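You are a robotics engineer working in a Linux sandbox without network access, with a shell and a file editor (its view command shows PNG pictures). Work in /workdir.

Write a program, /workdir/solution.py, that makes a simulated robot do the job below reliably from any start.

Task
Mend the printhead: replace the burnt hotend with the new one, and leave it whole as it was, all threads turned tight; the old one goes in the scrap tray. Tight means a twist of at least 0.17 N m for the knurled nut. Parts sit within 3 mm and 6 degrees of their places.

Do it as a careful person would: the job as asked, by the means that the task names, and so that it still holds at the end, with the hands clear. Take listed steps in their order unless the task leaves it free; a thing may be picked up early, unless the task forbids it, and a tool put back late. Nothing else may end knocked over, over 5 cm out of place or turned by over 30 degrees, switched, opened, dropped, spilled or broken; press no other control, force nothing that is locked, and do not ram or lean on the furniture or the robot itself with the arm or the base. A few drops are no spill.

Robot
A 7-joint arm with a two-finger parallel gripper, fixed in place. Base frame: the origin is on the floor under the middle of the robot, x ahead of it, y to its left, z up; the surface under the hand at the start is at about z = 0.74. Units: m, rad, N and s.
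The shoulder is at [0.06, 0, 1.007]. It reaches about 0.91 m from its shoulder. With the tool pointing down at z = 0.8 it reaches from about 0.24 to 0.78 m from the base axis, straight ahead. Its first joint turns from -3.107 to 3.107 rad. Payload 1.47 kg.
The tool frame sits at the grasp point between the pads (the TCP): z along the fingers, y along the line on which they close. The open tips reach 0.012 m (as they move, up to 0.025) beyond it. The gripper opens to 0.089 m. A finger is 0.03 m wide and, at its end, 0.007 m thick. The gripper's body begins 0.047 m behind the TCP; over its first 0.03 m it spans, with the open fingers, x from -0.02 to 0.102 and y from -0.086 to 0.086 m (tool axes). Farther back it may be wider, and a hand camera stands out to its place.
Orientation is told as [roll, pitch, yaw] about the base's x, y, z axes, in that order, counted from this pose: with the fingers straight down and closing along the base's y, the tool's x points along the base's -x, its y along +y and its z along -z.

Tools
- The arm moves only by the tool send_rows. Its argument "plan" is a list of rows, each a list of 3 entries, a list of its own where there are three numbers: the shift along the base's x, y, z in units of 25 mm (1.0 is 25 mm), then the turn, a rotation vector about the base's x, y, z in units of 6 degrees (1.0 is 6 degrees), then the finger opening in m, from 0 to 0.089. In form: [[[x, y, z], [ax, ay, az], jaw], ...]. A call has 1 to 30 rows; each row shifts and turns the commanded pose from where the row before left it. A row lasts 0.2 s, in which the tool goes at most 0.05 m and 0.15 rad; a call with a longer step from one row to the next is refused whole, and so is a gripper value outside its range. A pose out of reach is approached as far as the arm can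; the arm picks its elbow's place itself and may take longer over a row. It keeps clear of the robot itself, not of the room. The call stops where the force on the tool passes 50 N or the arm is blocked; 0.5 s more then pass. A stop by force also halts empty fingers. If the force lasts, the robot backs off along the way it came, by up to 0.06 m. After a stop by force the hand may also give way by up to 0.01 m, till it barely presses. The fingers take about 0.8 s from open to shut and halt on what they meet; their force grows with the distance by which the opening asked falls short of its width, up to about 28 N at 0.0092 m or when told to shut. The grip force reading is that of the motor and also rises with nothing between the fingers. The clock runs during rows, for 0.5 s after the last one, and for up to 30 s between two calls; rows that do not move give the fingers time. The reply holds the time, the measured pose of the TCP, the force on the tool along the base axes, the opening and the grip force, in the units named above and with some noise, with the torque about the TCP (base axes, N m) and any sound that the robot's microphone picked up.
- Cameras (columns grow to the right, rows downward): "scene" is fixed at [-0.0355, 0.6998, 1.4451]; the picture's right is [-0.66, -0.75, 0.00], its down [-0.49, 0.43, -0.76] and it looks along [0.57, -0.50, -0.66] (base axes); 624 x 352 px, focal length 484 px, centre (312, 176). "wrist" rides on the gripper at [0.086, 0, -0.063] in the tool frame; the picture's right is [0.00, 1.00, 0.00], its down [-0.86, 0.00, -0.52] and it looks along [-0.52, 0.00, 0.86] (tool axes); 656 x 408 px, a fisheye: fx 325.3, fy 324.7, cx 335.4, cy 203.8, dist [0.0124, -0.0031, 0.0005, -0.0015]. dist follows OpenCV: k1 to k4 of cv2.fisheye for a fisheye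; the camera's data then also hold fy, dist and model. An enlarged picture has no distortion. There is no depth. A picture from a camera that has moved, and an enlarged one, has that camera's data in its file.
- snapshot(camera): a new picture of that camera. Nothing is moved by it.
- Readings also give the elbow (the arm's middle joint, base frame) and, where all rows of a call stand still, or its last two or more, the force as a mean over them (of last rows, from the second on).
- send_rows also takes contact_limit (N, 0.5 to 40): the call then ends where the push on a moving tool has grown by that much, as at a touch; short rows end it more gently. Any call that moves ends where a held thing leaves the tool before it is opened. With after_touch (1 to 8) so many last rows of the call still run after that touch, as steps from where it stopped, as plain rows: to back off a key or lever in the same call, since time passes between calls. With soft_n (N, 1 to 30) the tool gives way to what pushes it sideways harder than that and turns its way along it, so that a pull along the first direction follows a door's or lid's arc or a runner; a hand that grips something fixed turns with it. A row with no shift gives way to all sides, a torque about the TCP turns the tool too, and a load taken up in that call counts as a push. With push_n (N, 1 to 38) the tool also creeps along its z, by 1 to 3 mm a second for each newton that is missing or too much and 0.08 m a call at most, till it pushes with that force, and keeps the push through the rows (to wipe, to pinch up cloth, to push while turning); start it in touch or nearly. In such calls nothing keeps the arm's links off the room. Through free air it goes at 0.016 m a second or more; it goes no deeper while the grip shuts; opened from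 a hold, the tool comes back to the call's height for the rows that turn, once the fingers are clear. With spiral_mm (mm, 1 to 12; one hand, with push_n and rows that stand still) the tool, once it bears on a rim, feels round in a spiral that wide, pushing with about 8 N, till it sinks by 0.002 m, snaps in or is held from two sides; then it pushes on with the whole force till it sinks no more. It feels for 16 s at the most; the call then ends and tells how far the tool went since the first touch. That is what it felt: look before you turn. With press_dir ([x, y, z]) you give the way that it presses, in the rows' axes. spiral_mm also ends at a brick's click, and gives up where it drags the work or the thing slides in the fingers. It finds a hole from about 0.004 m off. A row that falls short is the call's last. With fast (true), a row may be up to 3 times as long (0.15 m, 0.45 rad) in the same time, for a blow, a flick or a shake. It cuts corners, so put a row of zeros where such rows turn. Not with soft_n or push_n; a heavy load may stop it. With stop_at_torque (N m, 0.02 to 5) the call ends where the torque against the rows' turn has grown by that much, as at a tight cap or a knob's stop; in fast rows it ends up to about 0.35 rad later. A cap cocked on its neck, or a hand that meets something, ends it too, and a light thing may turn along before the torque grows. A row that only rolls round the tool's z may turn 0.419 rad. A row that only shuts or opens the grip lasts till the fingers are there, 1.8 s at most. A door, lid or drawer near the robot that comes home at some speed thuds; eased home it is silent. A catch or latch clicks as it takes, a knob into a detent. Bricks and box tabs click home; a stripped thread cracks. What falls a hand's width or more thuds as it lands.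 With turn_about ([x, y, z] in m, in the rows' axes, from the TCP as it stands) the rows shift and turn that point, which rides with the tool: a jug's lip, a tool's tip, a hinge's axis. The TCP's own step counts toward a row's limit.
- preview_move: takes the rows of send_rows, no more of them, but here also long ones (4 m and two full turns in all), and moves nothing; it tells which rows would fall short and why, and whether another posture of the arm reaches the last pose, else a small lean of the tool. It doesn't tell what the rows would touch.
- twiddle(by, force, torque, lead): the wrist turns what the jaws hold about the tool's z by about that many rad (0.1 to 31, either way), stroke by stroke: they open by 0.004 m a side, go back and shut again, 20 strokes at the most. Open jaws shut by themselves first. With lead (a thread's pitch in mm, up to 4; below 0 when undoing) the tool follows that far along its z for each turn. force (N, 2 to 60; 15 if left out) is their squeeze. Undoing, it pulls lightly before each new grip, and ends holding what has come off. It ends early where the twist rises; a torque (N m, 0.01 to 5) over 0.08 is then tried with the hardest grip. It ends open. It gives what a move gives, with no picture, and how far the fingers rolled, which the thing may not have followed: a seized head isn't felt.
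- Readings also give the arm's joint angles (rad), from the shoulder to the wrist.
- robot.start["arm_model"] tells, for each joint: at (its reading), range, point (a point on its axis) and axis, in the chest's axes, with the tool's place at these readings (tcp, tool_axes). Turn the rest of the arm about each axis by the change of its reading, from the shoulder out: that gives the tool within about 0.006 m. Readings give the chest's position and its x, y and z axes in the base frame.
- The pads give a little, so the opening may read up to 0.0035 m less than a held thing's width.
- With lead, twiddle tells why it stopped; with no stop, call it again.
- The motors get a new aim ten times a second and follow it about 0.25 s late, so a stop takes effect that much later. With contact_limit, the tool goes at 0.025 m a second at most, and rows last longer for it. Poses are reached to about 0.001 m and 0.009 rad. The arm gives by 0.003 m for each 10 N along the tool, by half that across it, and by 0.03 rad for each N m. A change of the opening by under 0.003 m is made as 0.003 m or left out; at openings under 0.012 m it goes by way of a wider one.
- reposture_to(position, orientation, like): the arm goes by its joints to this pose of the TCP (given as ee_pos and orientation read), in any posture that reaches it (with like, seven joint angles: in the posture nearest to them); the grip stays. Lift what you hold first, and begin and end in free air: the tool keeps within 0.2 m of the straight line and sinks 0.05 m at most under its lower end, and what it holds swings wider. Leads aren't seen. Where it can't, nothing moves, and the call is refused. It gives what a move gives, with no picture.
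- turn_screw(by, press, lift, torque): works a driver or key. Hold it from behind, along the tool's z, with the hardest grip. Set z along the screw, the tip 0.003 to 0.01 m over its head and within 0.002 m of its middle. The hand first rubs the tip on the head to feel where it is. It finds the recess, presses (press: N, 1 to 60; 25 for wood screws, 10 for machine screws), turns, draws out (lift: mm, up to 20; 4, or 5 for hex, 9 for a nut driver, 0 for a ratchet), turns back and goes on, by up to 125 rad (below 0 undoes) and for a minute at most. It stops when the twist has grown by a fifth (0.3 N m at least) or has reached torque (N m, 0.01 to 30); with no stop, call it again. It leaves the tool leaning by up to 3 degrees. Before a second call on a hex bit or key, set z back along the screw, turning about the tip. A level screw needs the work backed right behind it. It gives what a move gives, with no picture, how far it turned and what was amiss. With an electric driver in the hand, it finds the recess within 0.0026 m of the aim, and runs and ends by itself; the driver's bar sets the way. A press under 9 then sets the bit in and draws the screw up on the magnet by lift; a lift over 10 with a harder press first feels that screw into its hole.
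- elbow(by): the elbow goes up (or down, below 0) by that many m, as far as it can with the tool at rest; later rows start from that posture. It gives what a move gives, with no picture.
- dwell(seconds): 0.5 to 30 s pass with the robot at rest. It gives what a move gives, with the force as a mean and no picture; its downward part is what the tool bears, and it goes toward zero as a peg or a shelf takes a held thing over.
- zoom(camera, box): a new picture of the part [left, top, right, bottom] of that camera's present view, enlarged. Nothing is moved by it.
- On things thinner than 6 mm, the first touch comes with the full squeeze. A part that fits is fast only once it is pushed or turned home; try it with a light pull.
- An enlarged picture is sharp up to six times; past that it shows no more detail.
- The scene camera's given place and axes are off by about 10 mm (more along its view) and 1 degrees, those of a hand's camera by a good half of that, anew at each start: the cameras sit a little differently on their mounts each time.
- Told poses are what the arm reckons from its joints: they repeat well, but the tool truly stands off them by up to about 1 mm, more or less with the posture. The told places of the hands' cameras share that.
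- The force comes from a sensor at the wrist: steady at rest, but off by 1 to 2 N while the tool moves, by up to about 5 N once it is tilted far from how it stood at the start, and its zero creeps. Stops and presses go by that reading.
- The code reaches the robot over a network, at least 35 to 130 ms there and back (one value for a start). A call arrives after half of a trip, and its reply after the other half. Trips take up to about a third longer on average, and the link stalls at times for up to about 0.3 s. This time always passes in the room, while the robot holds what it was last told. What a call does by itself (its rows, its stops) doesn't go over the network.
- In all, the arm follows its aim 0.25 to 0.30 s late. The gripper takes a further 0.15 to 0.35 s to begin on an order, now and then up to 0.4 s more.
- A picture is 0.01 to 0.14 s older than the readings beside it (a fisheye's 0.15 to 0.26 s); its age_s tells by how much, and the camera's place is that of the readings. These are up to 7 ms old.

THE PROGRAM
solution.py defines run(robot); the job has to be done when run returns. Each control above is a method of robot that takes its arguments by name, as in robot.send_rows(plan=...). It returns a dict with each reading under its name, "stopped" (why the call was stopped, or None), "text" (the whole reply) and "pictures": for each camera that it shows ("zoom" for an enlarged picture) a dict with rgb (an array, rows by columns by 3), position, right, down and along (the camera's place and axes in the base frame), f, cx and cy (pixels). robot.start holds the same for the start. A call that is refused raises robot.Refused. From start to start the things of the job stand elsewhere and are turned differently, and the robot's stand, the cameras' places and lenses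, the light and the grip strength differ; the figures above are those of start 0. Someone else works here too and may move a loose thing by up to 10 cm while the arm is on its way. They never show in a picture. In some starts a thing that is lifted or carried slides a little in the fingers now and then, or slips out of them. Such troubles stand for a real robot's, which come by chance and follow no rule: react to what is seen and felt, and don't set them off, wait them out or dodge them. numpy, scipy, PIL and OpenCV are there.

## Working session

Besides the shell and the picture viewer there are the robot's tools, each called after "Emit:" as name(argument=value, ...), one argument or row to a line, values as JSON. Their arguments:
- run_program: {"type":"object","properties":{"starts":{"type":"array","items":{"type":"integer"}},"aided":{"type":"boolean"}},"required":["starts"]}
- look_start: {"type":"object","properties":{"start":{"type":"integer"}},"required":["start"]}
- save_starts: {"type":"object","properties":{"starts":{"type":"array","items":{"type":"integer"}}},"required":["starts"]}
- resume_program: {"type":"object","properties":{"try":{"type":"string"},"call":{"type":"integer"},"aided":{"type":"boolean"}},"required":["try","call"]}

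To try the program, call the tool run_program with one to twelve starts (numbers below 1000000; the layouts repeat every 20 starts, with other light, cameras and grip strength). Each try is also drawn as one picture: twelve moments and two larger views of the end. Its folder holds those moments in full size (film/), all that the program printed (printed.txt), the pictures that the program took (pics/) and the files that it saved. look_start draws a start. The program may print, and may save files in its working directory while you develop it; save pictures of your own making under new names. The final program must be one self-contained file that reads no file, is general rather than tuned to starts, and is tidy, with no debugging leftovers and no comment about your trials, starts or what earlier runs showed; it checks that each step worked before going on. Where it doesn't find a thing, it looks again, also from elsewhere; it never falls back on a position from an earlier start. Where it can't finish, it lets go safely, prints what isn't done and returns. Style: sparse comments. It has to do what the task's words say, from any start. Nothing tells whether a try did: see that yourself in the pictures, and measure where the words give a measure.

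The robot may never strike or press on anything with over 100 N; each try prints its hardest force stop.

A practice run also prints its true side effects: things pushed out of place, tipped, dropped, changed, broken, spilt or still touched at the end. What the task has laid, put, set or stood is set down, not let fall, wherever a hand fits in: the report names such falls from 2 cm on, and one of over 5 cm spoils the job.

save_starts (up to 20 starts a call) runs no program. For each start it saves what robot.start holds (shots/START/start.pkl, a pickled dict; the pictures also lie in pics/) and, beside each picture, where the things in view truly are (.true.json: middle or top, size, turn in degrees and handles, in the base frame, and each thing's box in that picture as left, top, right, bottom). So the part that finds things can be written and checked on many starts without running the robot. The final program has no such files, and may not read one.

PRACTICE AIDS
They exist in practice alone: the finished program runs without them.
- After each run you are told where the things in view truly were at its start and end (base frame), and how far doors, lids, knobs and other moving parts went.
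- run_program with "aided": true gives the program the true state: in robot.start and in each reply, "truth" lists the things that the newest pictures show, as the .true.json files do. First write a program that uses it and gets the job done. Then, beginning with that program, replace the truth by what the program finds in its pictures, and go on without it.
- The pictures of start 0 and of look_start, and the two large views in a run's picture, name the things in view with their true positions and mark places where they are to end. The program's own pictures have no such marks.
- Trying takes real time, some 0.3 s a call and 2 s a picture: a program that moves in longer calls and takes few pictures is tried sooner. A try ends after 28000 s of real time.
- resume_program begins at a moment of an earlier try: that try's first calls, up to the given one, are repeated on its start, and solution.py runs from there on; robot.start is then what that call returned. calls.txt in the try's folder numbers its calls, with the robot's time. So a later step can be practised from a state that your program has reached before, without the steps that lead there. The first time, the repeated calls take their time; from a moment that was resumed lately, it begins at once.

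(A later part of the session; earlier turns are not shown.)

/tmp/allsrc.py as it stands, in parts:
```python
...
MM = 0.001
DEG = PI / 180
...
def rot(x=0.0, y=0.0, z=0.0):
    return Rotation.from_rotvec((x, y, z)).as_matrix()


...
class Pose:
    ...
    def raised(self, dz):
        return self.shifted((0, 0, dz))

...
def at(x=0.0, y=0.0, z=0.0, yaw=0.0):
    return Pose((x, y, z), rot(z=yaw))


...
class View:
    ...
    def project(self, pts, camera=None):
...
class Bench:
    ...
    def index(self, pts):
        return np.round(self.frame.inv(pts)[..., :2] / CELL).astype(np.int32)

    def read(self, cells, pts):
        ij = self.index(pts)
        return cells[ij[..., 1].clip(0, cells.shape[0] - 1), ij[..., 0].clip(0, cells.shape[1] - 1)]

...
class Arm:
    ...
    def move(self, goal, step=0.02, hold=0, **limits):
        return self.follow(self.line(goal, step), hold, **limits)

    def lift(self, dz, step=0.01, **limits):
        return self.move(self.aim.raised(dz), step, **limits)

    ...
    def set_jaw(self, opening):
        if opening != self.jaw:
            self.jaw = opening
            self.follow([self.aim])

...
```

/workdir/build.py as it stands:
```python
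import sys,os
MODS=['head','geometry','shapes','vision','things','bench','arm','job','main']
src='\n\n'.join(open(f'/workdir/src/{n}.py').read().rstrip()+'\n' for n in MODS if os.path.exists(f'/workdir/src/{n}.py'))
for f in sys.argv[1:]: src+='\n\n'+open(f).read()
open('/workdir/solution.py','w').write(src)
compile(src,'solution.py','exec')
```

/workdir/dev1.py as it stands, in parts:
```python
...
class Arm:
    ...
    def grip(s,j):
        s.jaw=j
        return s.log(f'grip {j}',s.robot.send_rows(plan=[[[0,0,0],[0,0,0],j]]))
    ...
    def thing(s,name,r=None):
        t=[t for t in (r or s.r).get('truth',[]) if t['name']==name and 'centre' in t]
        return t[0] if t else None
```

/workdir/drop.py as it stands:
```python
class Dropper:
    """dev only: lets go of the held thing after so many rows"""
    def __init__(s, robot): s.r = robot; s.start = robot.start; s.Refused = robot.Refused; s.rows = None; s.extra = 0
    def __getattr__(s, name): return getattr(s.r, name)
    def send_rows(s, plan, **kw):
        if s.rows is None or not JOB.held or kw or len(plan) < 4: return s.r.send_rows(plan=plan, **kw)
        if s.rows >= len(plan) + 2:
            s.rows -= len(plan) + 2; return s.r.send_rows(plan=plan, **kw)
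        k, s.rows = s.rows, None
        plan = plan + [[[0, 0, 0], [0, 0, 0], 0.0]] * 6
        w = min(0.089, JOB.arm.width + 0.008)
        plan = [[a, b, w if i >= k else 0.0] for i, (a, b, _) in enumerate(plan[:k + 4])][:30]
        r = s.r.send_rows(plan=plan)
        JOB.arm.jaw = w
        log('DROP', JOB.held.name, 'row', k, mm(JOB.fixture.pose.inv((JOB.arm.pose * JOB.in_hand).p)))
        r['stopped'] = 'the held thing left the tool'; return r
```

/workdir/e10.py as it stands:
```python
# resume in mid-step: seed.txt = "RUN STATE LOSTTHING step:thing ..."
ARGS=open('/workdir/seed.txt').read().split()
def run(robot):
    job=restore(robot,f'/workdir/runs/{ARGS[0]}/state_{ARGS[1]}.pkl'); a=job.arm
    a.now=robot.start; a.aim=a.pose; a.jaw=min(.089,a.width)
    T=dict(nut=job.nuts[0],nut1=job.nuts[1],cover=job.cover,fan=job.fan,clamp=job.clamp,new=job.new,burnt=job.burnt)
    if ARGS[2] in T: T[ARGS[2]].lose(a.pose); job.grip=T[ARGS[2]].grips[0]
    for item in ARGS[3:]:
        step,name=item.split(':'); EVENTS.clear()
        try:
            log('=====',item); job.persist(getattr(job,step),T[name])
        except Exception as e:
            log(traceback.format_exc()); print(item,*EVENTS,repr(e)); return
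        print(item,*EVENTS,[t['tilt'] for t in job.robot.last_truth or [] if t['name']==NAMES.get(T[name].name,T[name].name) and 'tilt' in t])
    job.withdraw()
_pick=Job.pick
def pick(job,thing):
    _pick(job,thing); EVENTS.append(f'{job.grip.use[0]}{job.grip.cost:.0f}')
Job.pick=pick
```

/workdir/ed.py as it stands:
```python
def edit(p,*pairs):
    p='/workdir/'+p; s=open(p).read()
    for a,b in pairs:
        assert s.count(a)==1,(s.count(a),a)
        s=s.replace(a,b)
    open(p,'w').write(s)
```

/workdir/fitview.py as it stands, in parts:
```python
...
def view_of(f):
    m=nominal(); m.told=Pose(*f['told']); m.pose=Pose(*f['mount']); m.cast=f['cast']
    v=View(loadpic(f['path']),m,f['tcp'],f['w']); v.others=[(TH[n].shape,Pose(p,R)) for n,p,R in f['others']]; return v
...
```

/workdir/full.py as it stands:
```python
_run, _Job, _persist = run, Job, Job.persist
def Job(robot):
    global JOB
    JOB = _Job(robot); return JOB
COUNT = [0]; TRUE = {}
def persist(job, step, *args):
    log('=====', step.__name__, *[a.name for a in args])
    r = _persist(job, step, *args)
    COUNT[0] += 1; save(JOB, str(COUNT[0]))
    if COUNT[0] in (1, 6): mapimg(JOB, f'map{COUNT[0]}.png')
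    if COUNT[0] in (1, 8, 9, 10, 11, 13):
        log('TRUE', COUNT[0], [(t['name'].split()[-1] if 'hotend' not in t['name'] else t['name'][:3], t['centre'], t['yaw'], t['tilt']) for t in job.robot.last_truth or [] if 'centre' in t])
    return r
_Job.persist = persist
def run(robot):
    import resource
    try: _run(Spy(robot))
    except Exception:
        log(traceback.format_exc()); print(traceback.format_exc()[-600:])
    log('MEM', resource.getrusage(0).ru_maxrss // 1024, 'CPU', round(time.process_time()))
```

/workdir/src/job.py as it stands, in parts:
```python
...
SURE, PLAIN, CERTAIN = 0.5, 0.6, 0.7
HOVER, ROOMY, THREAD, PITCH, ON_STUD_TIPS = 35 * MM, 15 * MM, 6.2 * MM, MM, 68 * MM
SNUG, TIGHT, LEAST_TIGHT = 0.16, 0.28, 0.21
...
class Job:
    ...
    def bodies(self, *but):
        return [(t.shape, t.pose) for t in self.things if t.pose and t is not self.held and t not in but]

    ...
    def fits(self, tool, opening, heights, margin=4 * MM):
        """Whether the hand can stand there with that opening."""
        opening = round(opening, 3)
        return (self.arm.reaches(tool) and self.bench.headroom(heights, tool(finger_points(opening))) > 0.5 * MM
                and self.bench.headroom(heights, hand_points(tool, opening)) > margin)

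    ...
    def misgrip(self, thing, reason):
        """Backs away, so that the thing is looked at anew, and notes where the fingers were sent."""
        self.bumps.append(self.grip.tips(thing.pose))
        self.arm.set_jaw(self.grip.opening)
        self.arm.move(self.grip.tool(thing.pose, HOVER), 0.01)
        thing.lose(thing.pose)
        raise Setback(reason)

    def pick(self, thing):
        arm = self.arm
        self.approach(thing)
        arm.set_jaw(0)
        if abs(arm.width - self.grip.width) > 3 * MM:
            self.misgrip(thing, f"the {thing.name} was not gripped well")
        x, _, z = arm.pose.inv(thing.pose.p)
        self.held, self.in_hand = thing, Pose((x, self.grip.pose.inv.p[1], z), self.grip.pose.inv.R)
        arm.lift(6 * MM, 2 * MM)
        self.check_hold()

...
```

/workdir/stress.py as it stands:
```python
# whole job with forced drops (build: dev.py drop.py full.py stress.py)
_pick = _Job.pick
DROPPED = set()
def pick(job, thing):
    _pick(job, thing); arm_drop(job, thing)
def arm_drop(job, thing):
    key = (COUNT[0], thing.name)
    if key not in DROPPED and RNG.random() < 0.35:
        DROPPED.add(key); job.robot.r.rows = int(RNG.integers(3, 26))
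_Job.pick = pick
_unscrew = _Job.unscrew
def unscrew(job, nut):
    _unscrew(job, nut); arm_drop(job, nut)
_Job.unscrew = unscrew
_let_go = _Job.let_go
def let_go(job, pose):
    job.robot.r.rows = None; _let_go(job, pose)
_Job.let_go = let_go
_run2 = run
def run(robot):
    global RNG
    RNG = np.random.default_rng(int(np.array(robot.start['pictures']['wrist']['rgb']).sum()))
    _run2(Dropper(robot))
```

```bash
cd /workdir && awk '/===== mount new/,/===== mount clamp/' runs/056_start144/log.txt | grep -B3 "!!" | grep -v "^--" | cut -c1-165 | sed -n 1,24p; awk '/===== mount new/,/===== mount clamp/' runs/056_start144/log.txt | grep "IDENT" | cut -c1-150; echo; awk '/===== mount new/,/===== mount clamp/' runs/054_start140/log.txt | grep " 2[0-9]\.[0-9] \|!!\|IDENT" | grep -v "fit#" | awk '/!!|IDENT/{print substr($0,1,140);next} /.n.: 1, .d.: .0.0, 0.0, 0.0/{print substr($0,1,140)}' | head -24; grep -c "not gripped well" runs/04[05-9]*/log.txt runs/05*/log.txt | grep -v ":0"
```

```text
  428  {'n': 1, 'd': [0.0, 0.0, 0.0]} t661.6 [0.2103,0.3668,0.7718] [0.002,0.005,-0.592] [0.7,-0.8,0.1] 0.0231 27.4 0.01 j3,7 0.504 -1.243 
  429  {'n': 1, 'd': [0.0, 0.0, 0.0]} t662.8 [0.2103,0.3668,0.7718] [0.002,0.005,-0.592] [0.5,-1.0,0.2] 0.0293 0.1 0.01 j3,7 0.504 -1.243 
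  430  {'n': 4, 'd': [0.1, -0.2, 35.6]} t664.2 [0.2097,0.3668,0.8074] [0.007,-0.002,-0.592] [0.7,-0.6,0.4] 0.0293 0.0 0.01 j3,7 0.548 -1.323 
!! Setback the new hotend was not gripped well
  449  {'n': 1, 'd': [0.0, 0.0, 0.0]} t696.1 [0.2129,0.3645,0.7717] [-0.003,0.157,-0.595] [0.4,-0.8,0.4] 0.0237 27.9 0.0 j3,7 0.476 -1.609 
  450  {'n': 1, 'd': [0.0, 0.0, 0.0]} t697.3 [0.2129,0.3645,0.7717] [-0.003,0.157,-0.595] [0.5,-0.7,0.3] 0.0293 0.1 -0.01 j3,7 0.476 -1.609 
  451  {'n': 4, 'd': [-0.8, 0.8, 35.1]} t698.7 [0.2118,0.3652,0.8064] [0.007,0.155,-0.593] [0.3,-1.0,0.2] 0.0293 0.0 -0.01 j3,7 0.499 -1.637 
!! Setback the new hotend was not gripped well
  490  {'n': 1, 'd': [0.0, 0.0, 0.0]} t753.4 [0.2229,0.4067,0.7708] [0.002,0.346,-2.335] [0.7,-1.0,0.3] 0.0231 28.3 0.05 j3,7 0.038 1.297 
  491  {'n': 1, 'd': [0.0, 0.0, 0.0]} t754.9 [0.2229,0.4066,0.7708] [0.002,0.346,-2.335] [0.6,-0.8,0.2] 0.0293 0.0 0.05 j3,7 0.038 1.297 
  492  {'n': 4, 'd': [-0.2, 0.1, 34.9]} t756.3 [0.2218,0.4066,0.8055] [-0.007,0.351,-2.339] [0.4,-0.8,0.2] 0.0293 0.0 0.06 j3,7 0.157 1.044 
!! Setback the new hotend was not gripped well
  512  {'n': 1, 'd': [0.0, 0.0, 0.0]} t793.4 [0.2283,0.4108,0.7721] [-0.005,-0.021,-2.313] [0.6,-0.7,0.6] 0.0231 28.2 0.0 j3,7 0.07 0.358 
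  513  {'n': 1, 'd': [0.0, 0.0, 0.0]} t794.6 [0.2283,0.4108,0.7721] [-0.005,-0.021,-2.313] [0.4,-0.8,0.2] 0.0293 0.1 0.0 j3,7 0.07 0.358 
  514  {'n': 4, 'd': [0.1, 1.0, 36.3]} t796.0 [0.2279,0.4123,0.808] [0.0,-0.014,-2.321] [0.4,-0.7,0.0] 0.0293 0.0 0.0 j3,7 0.077 0.374 
!! Setback the new hotend was not gripped well
  526  {'n': 1, 'd': [-0.8, -1.0, -8.0]} t823.8 [0.2489,0.4358,0.7989] [-0.002,-0.017,-2.304] [0.7,-0.7,0.4] 0.0328 0.1 0.0 j3,7 0.101 0.347 
  527  {'contact_limit': 6, 'n': 7, 'd': [-0.3, -0.4, -27.0]} t825.7 [0.2482,0.436,0.7812] [0.0,-0.017,-2.304] [0.4,-0.7,0.6] 0.0328 0.0 -0.01 j3,7 0.051 0.337 ['sto
  528  {'n': 3, 'd': [1.8, -0.7, 24.8]} t826.8 [0.2507,0.4349,0.8062] [-0.002,-0.016,-2.304] [0.7,-0.6,0.1] 0.0328 0.2 0.0 j3,7 0.056 0.326 
!! Setback the fingers met something at the new hotend
  550  {'n': 6, 'd': [0.0, 0.0, 50.9]} t863.7 [0.2456,0.4282,0.824] [-0.023,0.0,-0.733] [0.7,-0.8,0.0] 0.0608 27.9 0.0 j3,7 0.161 -1.22 
DROP new hotend row 17 [-9.7, -139.0, 67.3]
  551  {'n': 23, 'd': [297.3, -105.5, -26.2]} t868.5 [0.529,0.328,0.7973] [-0.005,0.005,-0.773] [0.7,-0.5,0.4] 0.0688 0.0 0.0 j3,7 -0.021 -1.773 
!! Setback the new hotend slipped out of the fingers
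IDENTIFY new hotend 0.00 fx [-28.0, -132.0, 8.0] yaw 44.6 tilt 0.0 truth ([-17.0, -211.9, 11.0], 45) err 64.7 10s
IDENTIFY new hotend 0.00 fx [176.0, 56.0, 8.0] yaw 44.6 tilt 0.0 truth ([-17.0, -211.9, 11.0], 45) err 325.5 7s
IDENTIFY new hotend 0.00 fx [-0.0, -0.0, 24.2] yaw 44.6 tilt 0.0 truth ([-17.0, -211.9, 11.0], 45) err 160.9 6s
IDENTIFY new hotend 0.75 fx [-16.6, -211.5, 11.0] yaw 100.9 tilt 0.0 truth ([-17.0, -211.9, 11.0], 45) err 0.4 10s
IDENTIFY new hotend 0.80 fx [-16.4, -211.7, 10.6] yaw 100.7 tilt 41.1 truth ([-17.0, -211.9, 11.0], 45) err 0.4 21s
IDENTIFY new hotend 0.86 fx [-16.4, -212.0, 10.5] yaw 100.2 tilt 41.4 truth ([-16.3, -212.6, 11.0], 45) err 0.6 9s
IDENTIFY new hotend 0.88 fx [-11.9, -138.6, 10.8] yaw 1.2 tilt 41.5 truth ([-12.3, -138.4, 11.0], 45) err 0.4 17s
IDENTIFY new hotend 0.88 fx [-11.3, -138.3, 10.3] yaw 2.3 tilt 41.6 truth ([-10.9, -138.4, 11.0], 45) err 0.8 10s
IDENTIFY new hotend 0.87 fx [-11.5, -138.4, 10.3] yaw 2.3 tilt 41.3 truth ([-10.9, -138.4, 11.0], 45) err 0.7 10s
IDENTIFY new hotend 0.91 fx [273.0, -27.1, 11.7] yaw -3.6 tilt 16.9 truth ([272.7, -27.1, 11.0], 160) err 0.7 11s

  369  {'n': 1, 'd': [0.0, 0.0, 0.0]} t589.0 [0.506,0.3824,0.7714] [0.0,0.0,0.145] [0.2,-0.3,0.4] 0.0179 27.7 0.01 j3,7 0.834 -2.122 
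!! Setback the new hotend slipped out of the fingers
IDENTIFY new hotend 0.00 fx [-38.0, 2.0, 24.2] yaw 89.9 tilt 0.0 truth ([-108.5, -36.3, 11.0], 45) err 70.3 8s
IDENTIFY new hotend 0.89 fx [-108.4, -36.6, 10.6] yaw -6.2 tilt 42.6 truth ([-108.5, -36.3, 11.0], 45) err 0.4 17s
  397  {'n': 1, 'd': [0.0, 0.0, 0.0]} t648.7 [0.4356,0.3773,0.7715] [-0.003,-0.017,3.023] [0.2,-0.2,0.3] 0.022 28.0 0.0 j3,7 -0.164 0.796 
  416  {'n': 1, 'd': [0.0, 0.0, 0.0]} t673.6 [0.298,0.2653,0.7717] [0.005,0.171,-3.133] [0.6,-0.2,0.4] 0.0232 27.5 0.01 j3,7 -0.086 1.246 
!! Setback the new hotend was not gripped well
IDENTIFY new hotend 0.89 fx [4.0, -139.5, 10.2] yaw 1.0 tilt 42.4 truth ([4.3, -139.6, 11.0], 45) err 0.8 22s
  438  {'n': 1, 'd': [0.0, 0.0, 0.0]} t716.1 [0.2952,0.2652,0.7694] [-0.002,0.331,-3.133] [0.5,-0.2,0.8] 0.0232 27.8 0.02 j3,7 0.316 1.822 
!! Setback the new hotend was not gripped well
IDENTIFY new hotend 0.89 fx [3.7, -139.5, 10.2] yaw 0.2 tilt 41.4 truth ([3.3, -139.6, 11.0], 45) err 0.8 14s
  460  {'n': 1, 'd': [0.0, 0.0, 0.0]} t758.2 [0.3335,0.2645,0.7714] [0.003,-0.009,-3.129] [0.5,-0.1,0.3] 0.022 27.9 0.0 j3,7 -0.436 0.661 
  479  {'n': 1, 'd': [0.0, 0.0, 0.0]} t780.8 [0.3347,0.2611,0.7718] [0.0,0.003,-3.133] [0.1,-0.4,0.6] 0.022 27.5 0.0 j3,7 -0.415 0.677 
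  493  {'n': 1, 'd': [0.0, 0.0, 0.0]} t798.8 [0.3334,0.2658,0.7718] [0.004,0.003,-3.133] [0.5,-0.4,0.5] 0.022 27.3 0.01 j3,7 -0.382 0.698 
  509  {'n': 1, 'd': [0.0, 0.0, 0.0]} t818.7 [0.3337,0.265,0.7716] [-0.003,0.005,-3.124] [0.4,-0.2,0.4] 0.022 27.3 0.01 j3,7 -0.361 0.686 
  527  {'n': 1, 'd': [0.0, 0.0, 0.0]} t839.8 [0.3333,0.2657,0.772] [0.003,0.004,-3.142] [0.2,-0.1,0.3] 0.022 28.0 0.0 j3,7 -0.335 0.717 
  541  {'n': 1, 'd': [0.0, 0.0, 0.0]} t857.8 [0.3343,0.2654,0.7721] [-0.001,-0.003,-3.133] [0.4,-0.2,0.4] 0.022 28.2 0.01 j3,7 -0.312 0.693 
  560  {'n': 1, 'd': [0.0, 0.0, 0.0]} t880.0 [0.333,0.2645,0.7722] [-0.001,-0.004,-3.126] [0.3,-0.3,0.4] 0.022 27.7 0.0 j3,7 -0.286 0.691 
!! Setback the new hotend could not be taken the right way up
  579  {'n': 1, 'd': [0.0, 0.0, 0.0]} t906.4 [0.3346,0.2656,0.7717] [-0.002,-0.002,0.005] [0.0,-0.3,0.2] 0.022 27.8 0.0 j3,7 -0.171 -2.405 
  598  {'n': 1, 'd': [0.0, 0.0, 0.0]} t933.2 [0.3336,0.2665,0.7726] [-0.007,-0.002,-3.133] [0.4,0.1,2.3] 0.0182 27.8 0.01 j3,7 -0.328 0.684 
runs/048_start119/log.txt:1
runs/051_start123/log.txt:1
runs/054_start140/log.txt:2
runs/056_start144/log.txt:4
runs/056_start148/log.txt:1
```

```bash
cd /workdir && python3 - <<'E'
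from ed import edit
edit('src/job.py',
('''        if abs(arm.width - self.grip.width) > 3 * MM:
            self.misgrip(thing, f"the {thing.name} was not gripped well")
        x, _, z''','''        if abs(arm.width - self.grip.width) > 3 * MM:
            if thing.rolls and abs(arm.width - BLOCK_DIAGONAL) < 2.5 * MM:
                self.roll_over(thing)
            self.misgrip(thing, f"the {thing.name} was not gripped well")
        self.bumps = []
        x, _, z'''),
('''    def pick(self, thing):
''','''    def roll_over(self, hotend):
        """Turns a gripped hotend off the edge of its block, on which the fingers cannot square it."""
        arm, pose, heights = self.arm, hotend.pose, self.bench.heights(self.bodies(hotend))
        for height, side in product((4 * MM, 9 * MM), (1, -1)):
            tool = (pose * Pose(R=rot(y=side * 28 * DEG)) * pose.inv * arm.aim).raised(height)
            if self.fits(tool, self.grip.opening, heights):
                arm.lift(height, 2 * MM)
                arm.move(tool, contact_limit=6)
                arm.set_jaw(self.grip.opening)
                arm.move(arm.aim * at(z=-20 * MM), 5 * MM)
                return

    def pick(self, thing):
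'''),
('HOVER, ROOMY, THREAD, PITCH, ON_STUD_TIPS = 35 * MM, 15 * MM, 6.2 * MM, MM, 68 * MM','HOVER, ROOMY = 35 * MM, 15 * MM\nTHREAD, PITCH, ON_STUD_TIPS, BLOCK_DIAGONAL = 6.2 * MM, MM, 68 * MM, 23 * MM'))
E
awk '/===== mount new/,/not gripped/' runs/056_start144/log.txt | tail -16 | cut -c1-120 | head -8; echo "056_start144 7 new mount:new" > seed.txt && python3 build.py dev.py e10.py
```

```text
  415  {'n': 15, 'd': [-146.1, -145.2, -0.0]} t639.0 [0.2041,0.3739,0.8794] [-0.002,0.003,-1.196] [0.6,-0.7,0.3] 0.0888 
  417  {'n': 12, 'd': [0.0, 0.0, 0.0]} t642.1 [0.2043,0.3742,0.8796] [0.0,0.002,0.2] [0.6,-0.8,0.1] 0.0888 0.1 0.01 j3,7
IDENTIFY new hotend 0.75 fx [-16.6, -211.5, 11.0] yaw 100.9 tilt 0.0 truth ([-17.0, -211.9, 11.0], 45) err 0.4 10s
  419  {'n': 7, 'd': [5.6, -7.0, -60.0]} t653.0 [0.2098,0.3663,0.8194] [-0.003,0.0,-0.59] [0.5,-0.8,0.1] 0.0293 0.0 0.0 
  420  {'contact_limit': 8, 'n': 3, 'd': [0.0, 0.0, -13.2]} t654.4 [0.2097,0.3666,0.8057] [-0.005,0.0,-0.588] [0.5,-0.7,
    fit#421 new hotend support 0.79 [189.7, 380.5, 751.4] yaw 56.2 tilt 0.4 fx [-16.2, -211.7, 11.4] yaw 100.8 tilt 0.4
  422  {'n': 1, 'd': [0.1, 0.5, -6.9]} t655.7 [0.2097,0.3671,0.7991] [0.009,-0.002,-0.588] [0.7,-0.7,0.4] 0.0293 0.1 0.0
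  423  {'contact_limit': 6, 'n': 7, 'd': [0.0, 0.0, -27.0]} t657.7 [0.2096,0.3669,0.7727] [0.005,-0.002,-0.588] [0.4,-0.
```

Emit:
resume_program(
  try="056_start144",
  call=417,
  aided=true,
)

```text
start 144: the program ran to its end; ended at 2028 s after 539 calls; force stops 0; side effects: ph hot end on the floor; picture: runs/057_start144/film.png
truly, at the start (base frame, m): new hotend middle [0.235, 0.447, 0.751], turned 104.0 degrees; purple clamp middle [0.35, 0.52, 0.774], turned -45.0 degrees; black fan middle [0.35, 0.52, 0.793], turned -45.0 degrees; grey fan cover middle [0.35, 0.52, 0.798], turned -45.0 degrees; knurled nut middle [0.327, 0.543, 0.813], turned -45.0 degrees; knurled nut middle [0.373, 0.496, 0.813], turned -45.0 degrees; burnt hotend middle [0.345, 0.514, 0.769], turned -45.0 degrees; scrap tray top [0.209, 0.686, 0.744], turned -61.0 degrees
truly, at the end (base frame, m): new hotend middle [-0.353, 0.63, 0.011], turned 46.0 degrees; purple clamp middle [0.311, 0.385, 0.782], turned 135.0 degrees; black fan middle [0.195, 0.507, 0.747], turned -45.0 degrees; grey fan cover middle [0.463, 0.357, 0.748], turned -45.0 degrees; knurled nut middle [0.406, 0.413, 0.747], turned 85.0 degrees; knurled nut middle [0.27, 0.593, 0.747], turned -67.0 degrees; burnt hotend middle [0.212, 0.688, 0.755], turned 14.0 degrees; scrap tray top [0.209, 0.686, 0.744], turned -61.0 degrees; scrap tray middle [0.209, 0.686, 0.753], turned -61.0 degrees; leaflet middle [0.462, 0.701, 0.873], turned -45.0 degrees
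mount:new [0.72 e0 t0/45] the new hotend was not gripped well [0.00 e737 t0/20] [0.00 e753 t0/20] [0.00 e866 t0/20] [0.00 e737 t0/20] [0.00 e737 t0/20] [0.00 e737 t0/20] [0.00 e737 t0/20] [0.00 e737 t0/20] [0.00 e737 t0/20] [0.00 e753 t0/20] [0.00 e737 t0/20] [0.00 e737 t0/20] the new hotend was not found [0.00 e914 t0/20] [0.00 e945 t0/20] [0.00 e753 t0/20] [0.00 e753 t0/20] [0.00 e753 t0/20] [0.00 e743 t0/20] [0.00 e737 t0/20] [0.00 e737 t0/20] [0.00 e753 t0/20] [0.00 e851 t0/20] [0.00 e885 t0/20] [0.00 e737 t0/20] the new hotend was not found [0.00 e737 t0/20] [0.00 e737 t0/20] [0.00 e737 t0/20] [0.00 e877 t0/20] [0.00 e737 t0/20] [0.00 e737 t0/20] [0.00 e737 t0/20] [0.00 e753 t0/20] [0.00 e737 t0/20] [0.00 e753 t0/20] [0.00 e737 t0/20] [0.00 e992 t0/20] the new hotend was not found [0.00 e943 t0/20] [0.00 e917 t0/20] [0.00 e737 t0/20] [0.00 e753 t0/20] [0.00 e753 t0/20] [0.00 e753 t0/20] [0.00 e737 t0/20] [0.00 e737 t0/20] [0.00 e737 t0/20] [0.00 e852 t0/20] [0.00 e887 t0/20] [0.00 e737 t0/20] the new hotend was not found [0.00 e863 t0/20] [0.00 e737 t0/20] [0.00 e737 t0/20] [0.00 e753 t0/20] [0.00 e737 t0/20] [0.00 e753 t0/20] [0.00 e743 t0/20] [0.00 e737 t0/20] [0.00 e737 t0/20] [0.00 e737 t0/20] [0.00 e737 t0/20] [0.00 e753 t0/20] [0.00 e737 t0/20] the new hotend was not found [0.00 e915 t0/20] [0.00 e737 t0/20] [0.00 e737 t0/20] [0.00 e737 t0/20] [0.00 e753 t0/20] [0.00 e753 t0/20] [0.00 e737 t0/20] [0.00 e737 t0/20] [0.00 e737 t0/20] [0.00 e737 t0/20] [0.00 e869 t0/20] [0.00 e737 t0/20] the new hotend was not found [0.00 e947 t0/20] [0.00 e987 t0/20] [0.00 e834 t0/20] [0.00 e753 t0/20] [0.00 e737 t0/20] [0.00 e753 t0/20] [0.00 e753 t0/20] [0.00 e743 t0/20] [0.00 e737 t0/20] [0.00 e737 t0/20] [0.00 e737 t0/20] [0.00 e737 t0/20] the new hotend was not found the new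 hotend was not found Unfinished(Setback('the new hotend was not found'))
```

```bash
cd /workdir && python3 - <<'E'
from ed import edit
import re
s=open('src/job.py').read()
a=s.index('    def roll_over'); b=s.index('    def pick(self')
s=s[:a]+'''    def roll_over(self, hotend):
        """Tips a hotend off the edge of its block and grips it again; the fingers stay round it, or it rolls away."""
        arm, pose, level = self.arm, hotend.pose, self.arm.aim
        heights = self.bench.heights(self.bodies(hotend))
        for height, side in product((MM, 6 * MM), (1, -1)):
            tool = (pose * Pose(R=rot(y=side * 18 * DEG)) * pose.inv * level).raised(height)
            if self.fits(tool, self.grip.opening, heights):
                for goal, opening in ((tool, self.grip.opening), (level, 0)):
                    arm.move(goal, MM, hold=1, contact_limit=8)
                    arm.set_jaw(opening)
                return

'''+s[b:]
open('src/job.py','w').write(s)
edit('src/job.py',
('''        if abs(arm.width - self.grip.width) > 3 * MM:
            if thing.rolls and abs(arm.width - BLOCK_DIAGONAL) < 2.5 * MM:
                self.roll_over(thing)
''','''        if thing.rolls and self.grip.width + 3 * MM < arm.width < BLOCK_DIAGONAL:
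            self.roll_over(thing)
        if abs(arm.width - self.grip.width) > 3 * MM:
'''),
('68 * MM, 23 * MM','68 * MM, 25 * MM'))
E
python3 build.py dev.py e10.py; sed -i 's/print(item,\*EVENTS,repr(e))/print(item,*EVENTS[:8],repr(e))/' e10.py; python3 build.py dev.py e10.py
```

```text
(no output)
```

Emit:
resume_program(
  try="056_start144",
  call=417,
  aided=true,
)

```text
start 144: the program ran to its end; ended at 721 s after 55 calls; force stops 0; side effects: none; picture: runs/058_start144/film.png
truly, at the start (base frame, m): new hotend middle [0.235, 0.447, 0.751], turned 104.0 degrees; purple clamp middle [0.35, 0.52, 0.774], turned -45.0 degrees; black fan middle [0.35, 0.52, 0.793], turned -45.0 degrees; grey fan cover middle [0.35, 0.52, 0.798], turned -45.0 degrees; knurled nut middle [0.327, 0.543, 0.813], turned -45.0 degrees; knurled nut middle [0.373, 0.496, 0.813], turned -45.0 degrees; burnt hotend middle [0.345, 0.514, 0.769], turned -45.0 degrees; scrap tray top [0.209, 0.686, 0.744], turned -61.0 degrees
truly, at the end (base frame, m): new hotend middle [0.344, 0.515, 0.769], turned -36.0 degrees; purple clamp middle [0.311, 0.385, 0.782], turned 135.0 degrees; black fan middle [0.195, 0.507, 0.747], turned -45.0 degrees; grey fan cover middle [0.463, 0.357, 0.748], turned -45.0 degrees; knurled nut middle [0.406, 0.413, 0.747], turned 85.0 degrees; knurled nut middle [0.27, 0.593, 0.747], turned -67.0 degrees; burnt hotend middle [0.212, 0.688, 0.755], turned 14.0 degrees; scrap tray top [0.209, 0.686, 0.744], turned -61.0 degrees; leaflet middle [0.462, 0.701, 0.873], turned -45.0 degrees; scrap tray middle [0.209, 0.686, 0.753], turned -61.0 degrees
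mount:new [0.74 e0 t0/45] s0 s0 [90]
```

```bash
cd /workdir && sed -n 12,30p runs/058_start144/log.txt | cut -c1-175; tail -4 runs/058_start144/log.txt | cut -c1-170; grep -B12 "0.0232 27.5" runs/054_start140/log.txt | grep "fit#\|'n': [12][0-9]" | cut -c1-120
```

```text
  404  {'contact_limit': 6, 'n': 7, 'd': [0.0, 0.0, -27.0]} t668.3 [0.2101,0.367,0.7717] [-0.002,-0.002,-0.585] [0.5,-0.6,0.2] 0.0293 0.0 0.01 j3,7 0.539 -1.225 
    fit#405 new hotend support 0.83 [189.8, 380.3, 751.6] yaw 56.3 tilt 0.5 fx [-16.0, -211.8, 11.6] yaw 100.9 tilt 0.5
  406  {'n': 1, 'd': [0.0, 0.0, 0.0]} t669.9 [0.2101,0.3668,0.7717] [-0.002,-0.002,-0.585] [0.5,-0.7,0.4] 0.0231 27.3 0.01 j3,7 0.539 -1.225 
  407  {'contact_limit': 8, 'n': 8, 'd': [3.6, 5.3, -0.1]} t672.1 [0.2133,0.3723,0.771] [-0.313,-0.004,-0.592] [0.5,-0.7,0.2] 0.0231 27.8 -0.04 j3,7 0.527 -1.26 
  408  {'n': 1, 'd': [0.0, 0.0, 0.0]} t673.3 [0.2133,0.3723,0.771] [-0.313,-0.004,-0.592] [0.6,-0.6,0.2] 0.0293 0.0 -0.04 j3,7 0.527 -1.26 
  409  {'contact_limit': 8, 'n': 8, 'd': [-3.6, -5.3, 0.1]} t675.5 [0.2102,0.3669,0.7713] [0.002,0.0,-0.59] [0.5,-0.6,0.3] 0.0293 0.0 0.0 j3,7 0.545 -1.218 
  410  {'n': 1, 'd': [0.0, 0.0, 0.0]} t676.6 [0.2101,0.3669,0.7713] [0.002,0.0,-0.59] [0.4,-0.7,0.2] 0.0185 27.8 0.0 j3,7 0.545 -1.218 
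  411  {'n': 4, 'd': [0.0, 0.0, 6.0]} t678.0 [0.2096,0.3675,0.7769] [0.002,0.0,-0.59] [0.4,-0.7,-0.2] 0.0185 27.7 0.0 j3,7 0.557 -1.236 
  412  {'n': 1, 'd': [0.0, 0.0, 1.5]} t678.8 [0.2099,0.3675,0.7793] [0.002,0.0,-0.59] [0.5,-0.8,-0.2] 0.0185 28.1 0.0 j3,7 0.56 -1.243 
  413  {'n': 14, 'd': [117.6, 130.0, 30.0]} t682.2 [0.3274,0.4976,0.8096] [-0.002,0.001,-2.349] [0.8,-0.8,0.3] 0.0185 27.7 0.0 j3,7 0.194 0.372 
    fit#414 new hotend (held) support 0.85 [344.5, 515.8, 789.5] yaw -43.9 tilt 0.6 fx [-1.0, -6.7, 49.5] yaw 0.7 tilt 0.6
    fit#414 fixture support 0.48 [350.1, 519.1, 740.0] yaw -45.0 tilt 0.0 fx [0.7, -0.4, 0.0] yaw -0.4 tilt 0.0
  415  {'n': 2, 'd': [-0.3, -0.7, -5.0]} t683.8 [0.3267,0.4967,0.8043] [-0.002,-0.013,-2.358] [0.4,-0.7,0.0] 0.0185 28.1 0.0 j3,7 0.194 0.377 
  416  {'n': 1, 'd': [0.5, -0.1, -0.0]} t684.5 [0.3269,0.4966,0.804] [-0.002,-0.012,-2.367] [0.3,-0.8,-0.2] 0.0185 27.8 0.0 j3,7 0.192 0.384 
  417  {'n': 1, 'd': [0.2, -0.0, 0.2]} t685.3 [0.3281,0.4965,0.8037] [-0.002,-0.012,-2.367] [0.4,-0.9,-0.1] 0.0185 28.2 -0.01 j3,7 0.192 0.382 
  418  {'n': 1, 'd': [-0.5, 0.0, 0.4]} t686.1 [0.3268,0.4967,0.8049] [0.005,-0.005,-2.358] [0.4,-0.8,0.0] 0.0185 27.7 0.0 j3,7 0.19 0.384 
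  419  {'n': 1, 'd': [0.2, -0.1, -0.3]} t686.9 [0.3276,0.4965,0.8043] [-0.001,-0.014,-2.358] [0.3,-1.0,0.1] 0.0185 28.2 0.0 j3,7 0.194 0.375 
  420  {'n': 1, 'd': [-0.2, 0.0, -0.0]} t687.7 [0.3276,0.4967,0.8043] [-0.002,-0.012,-2.366] [0.3,-0.9,0.0] 0.0185 28.1 0.0 j3,7 0.192 0.384 
  421  {'contact_limit': 4, 'n': 19, 'd': [0.0, 0.0, -18.0]} t692.1 [0.3274,0.4972,0.7893] [-0.002,-0.009,-2.367] [0.0,-1.7,3.5] 0.0185 27.9 0.0 j3,7 0.188 0.389 
  443  {'n': 1, 'd': [0.0, 0.0, 0.0]} t716.5 [0.3274,0.4975,0.7898] [-0.002,0.007,-2.354] [0.5,-0.7,0.3] 0.0289 0.1 0.0 j3,7 0.194 0.387 
  444  {'n': 5, 'd': [0.0, 0.0, 35.0]} t718.0 [0.3278,0.4977,0.8253] [-0.002,0.007,-2.354] [0.5,-0.7,0.2] 0.0289 0.0 0.01 j3,7 0.206 0.375 
    fit#445 new hotend support 0.90 [344.6, 514.8, 769.3] yaw -44.7 tilt 0.7 fx [-0.3, -7.4, 29.3] yaw -0.0 tilt 0.7
  446  {'n': 10, 'd': [0.0, 0.0, 135.2]} t720.9 [0.3276,0.4971,0.9594] [-0.004,0.007,-2.354] [0.5,-0.7,0.2] 0.0289 0.0 0.0 j3,7 0.239 0.344 
    fit#407 new hotend support 0.83 [326.0, 265.7, 751.3] yaw -89.4 tilt 0.5 fx [3.5, -139.6, 11.3] yaw 0.4 tilt 0.5
    fit#410 new hotend support 0.85 [325.7, 265.7, 751.1] yaw -89.4 tilt 0.4 fx [3.6, -139.9, 11.1] yaw 0.5 tilt 0.4
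```

```bash
cd /workdir && sed -n '/^def outline/,/^$/p' src/*.py && python3 - <<'E'
from fitview import *
a=[f for f in fits('058_start144') if f['n']==445][0]
F=[f for f in fits('051_start124') if f['name']=='new hotend' and not f['held']]; b=F[-1] if F[-1]['pose'][0][2]>.765 else None
ims=[]
for f in (a,b):
    v=view_of(f); c=v.project(Pose(*f['pose'])((0,-.012,0))).astype(int); im=np.ascontiguousarray(v.pic['rgb'][...,::-1]); h=110
    ims.append(cv2.resize(im[c[1]-h:c[1]+h,c[0]-h:c[0]+h],(600,600),interpolation=cv2.INTER_CUBIC))
cv2.imwrite('/tmp/a.png',np.hstack(ims))
E
grep "TRUE 8" runs/051_start124/log.txt | cut -c1-70
```

```text
def outline(lx, ly, cut=0.0, x=0.0, y=0.0):
    a, b = lx / 2, ly / 2
    pts = [(a, b - cut), (a - cut, b), (cut - a, b), (-a, b - cut),
           (-a, cut - b), (cut - a, -b), (a - cut, -b), (a, cut - b)]
    return np.array(pts if cut else pts[::2]) + (x, y)

TRUE 8 [('new', [0.344, 0.515, 0.769], -45.0, 3), ('clamp', [0.157, 0.
```

View /tmp/a.png

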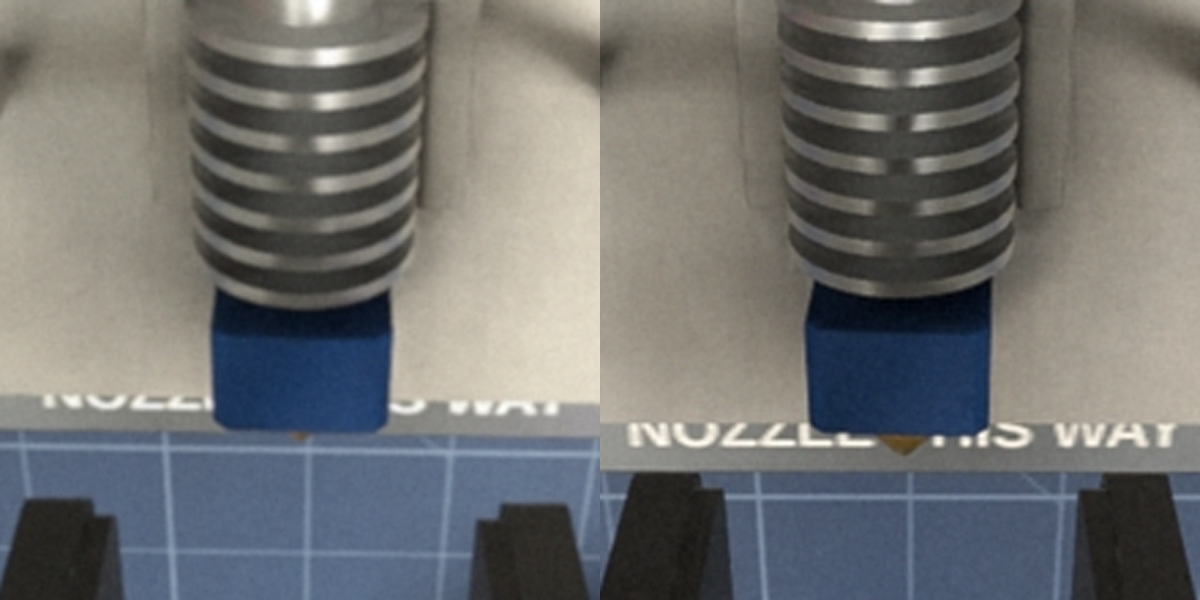

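```bash
cd /workdir && python3 build.py && awk 'length>120' solution.py | wc -l; wc -l solution.py; (python3 -m pyflakes solution.py 2>&1 || true) | head; python3 - <<'E'
import ast,re,collections
src=open('/workdir/solution.py').read(); t=ast.parse(src)
words=collections.Counter(re.findall(r'[A-Za-z_]\w*',src))
defs=[n.name for n in ast.walk(t) if isinstance(n,(ast.FunctionDef,ast.ClassDef))]+[x.id for n in t.body if isinstance(n,ast.Assign) for tt in n.targets for x in ast.walk(tt) if isinstance(x,ast.Name)]+[a.asname or a.name for n in t.body if isinstance(n,(ast.Import,ast.ImportFrom)) for a in n.names]
print('unused',[d for d in defs if words[d]<2])
print([l.strip() for l in src.split('\n') if re.search(r'open\(|pickle|truth|start\b.*#|print\(',l)])
E
sed -n 1,32p solution.py; md5sum solution.py
```

```text
0
1808 solution.py
python3.13: No module named pyflakes
unused ['run', '__call__', '__mul__']
['print("The hotend is replaced and both nuts are tight.")', 'print(f"Stopped: {trouble}. Not done: {\'; \'.join(step[0] for step in steps)}.")']
"""Replaces the printhead's burnt hotend. Things are found by fitting edge models to the pictures."""
from collections import deque
from contextlib import suppress
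from functools import cached_property, lru_cache
from itertools import product

import cv2
import numpy as np
from scipy import ndimage
from scipy.spatial import ConvexHull
from scipy.spatial.distance import cdist
from scipy.spatial.transform import Rotation

PI = np.pi
MM = 0.001
DEG = PI / 180
TABLE = 0.74
X, Y, Z = np.eye(3)


class Unfinished(Exception):
    """The job cannot go on."""


class Setback(Exception):
    """A step failed and may be tried again."""


class Blocked(Setback):
    """The arm did not get where it was sent."""


29d53fb2ea4319e00fa97fbf9f7b6ff6  solution.py
```

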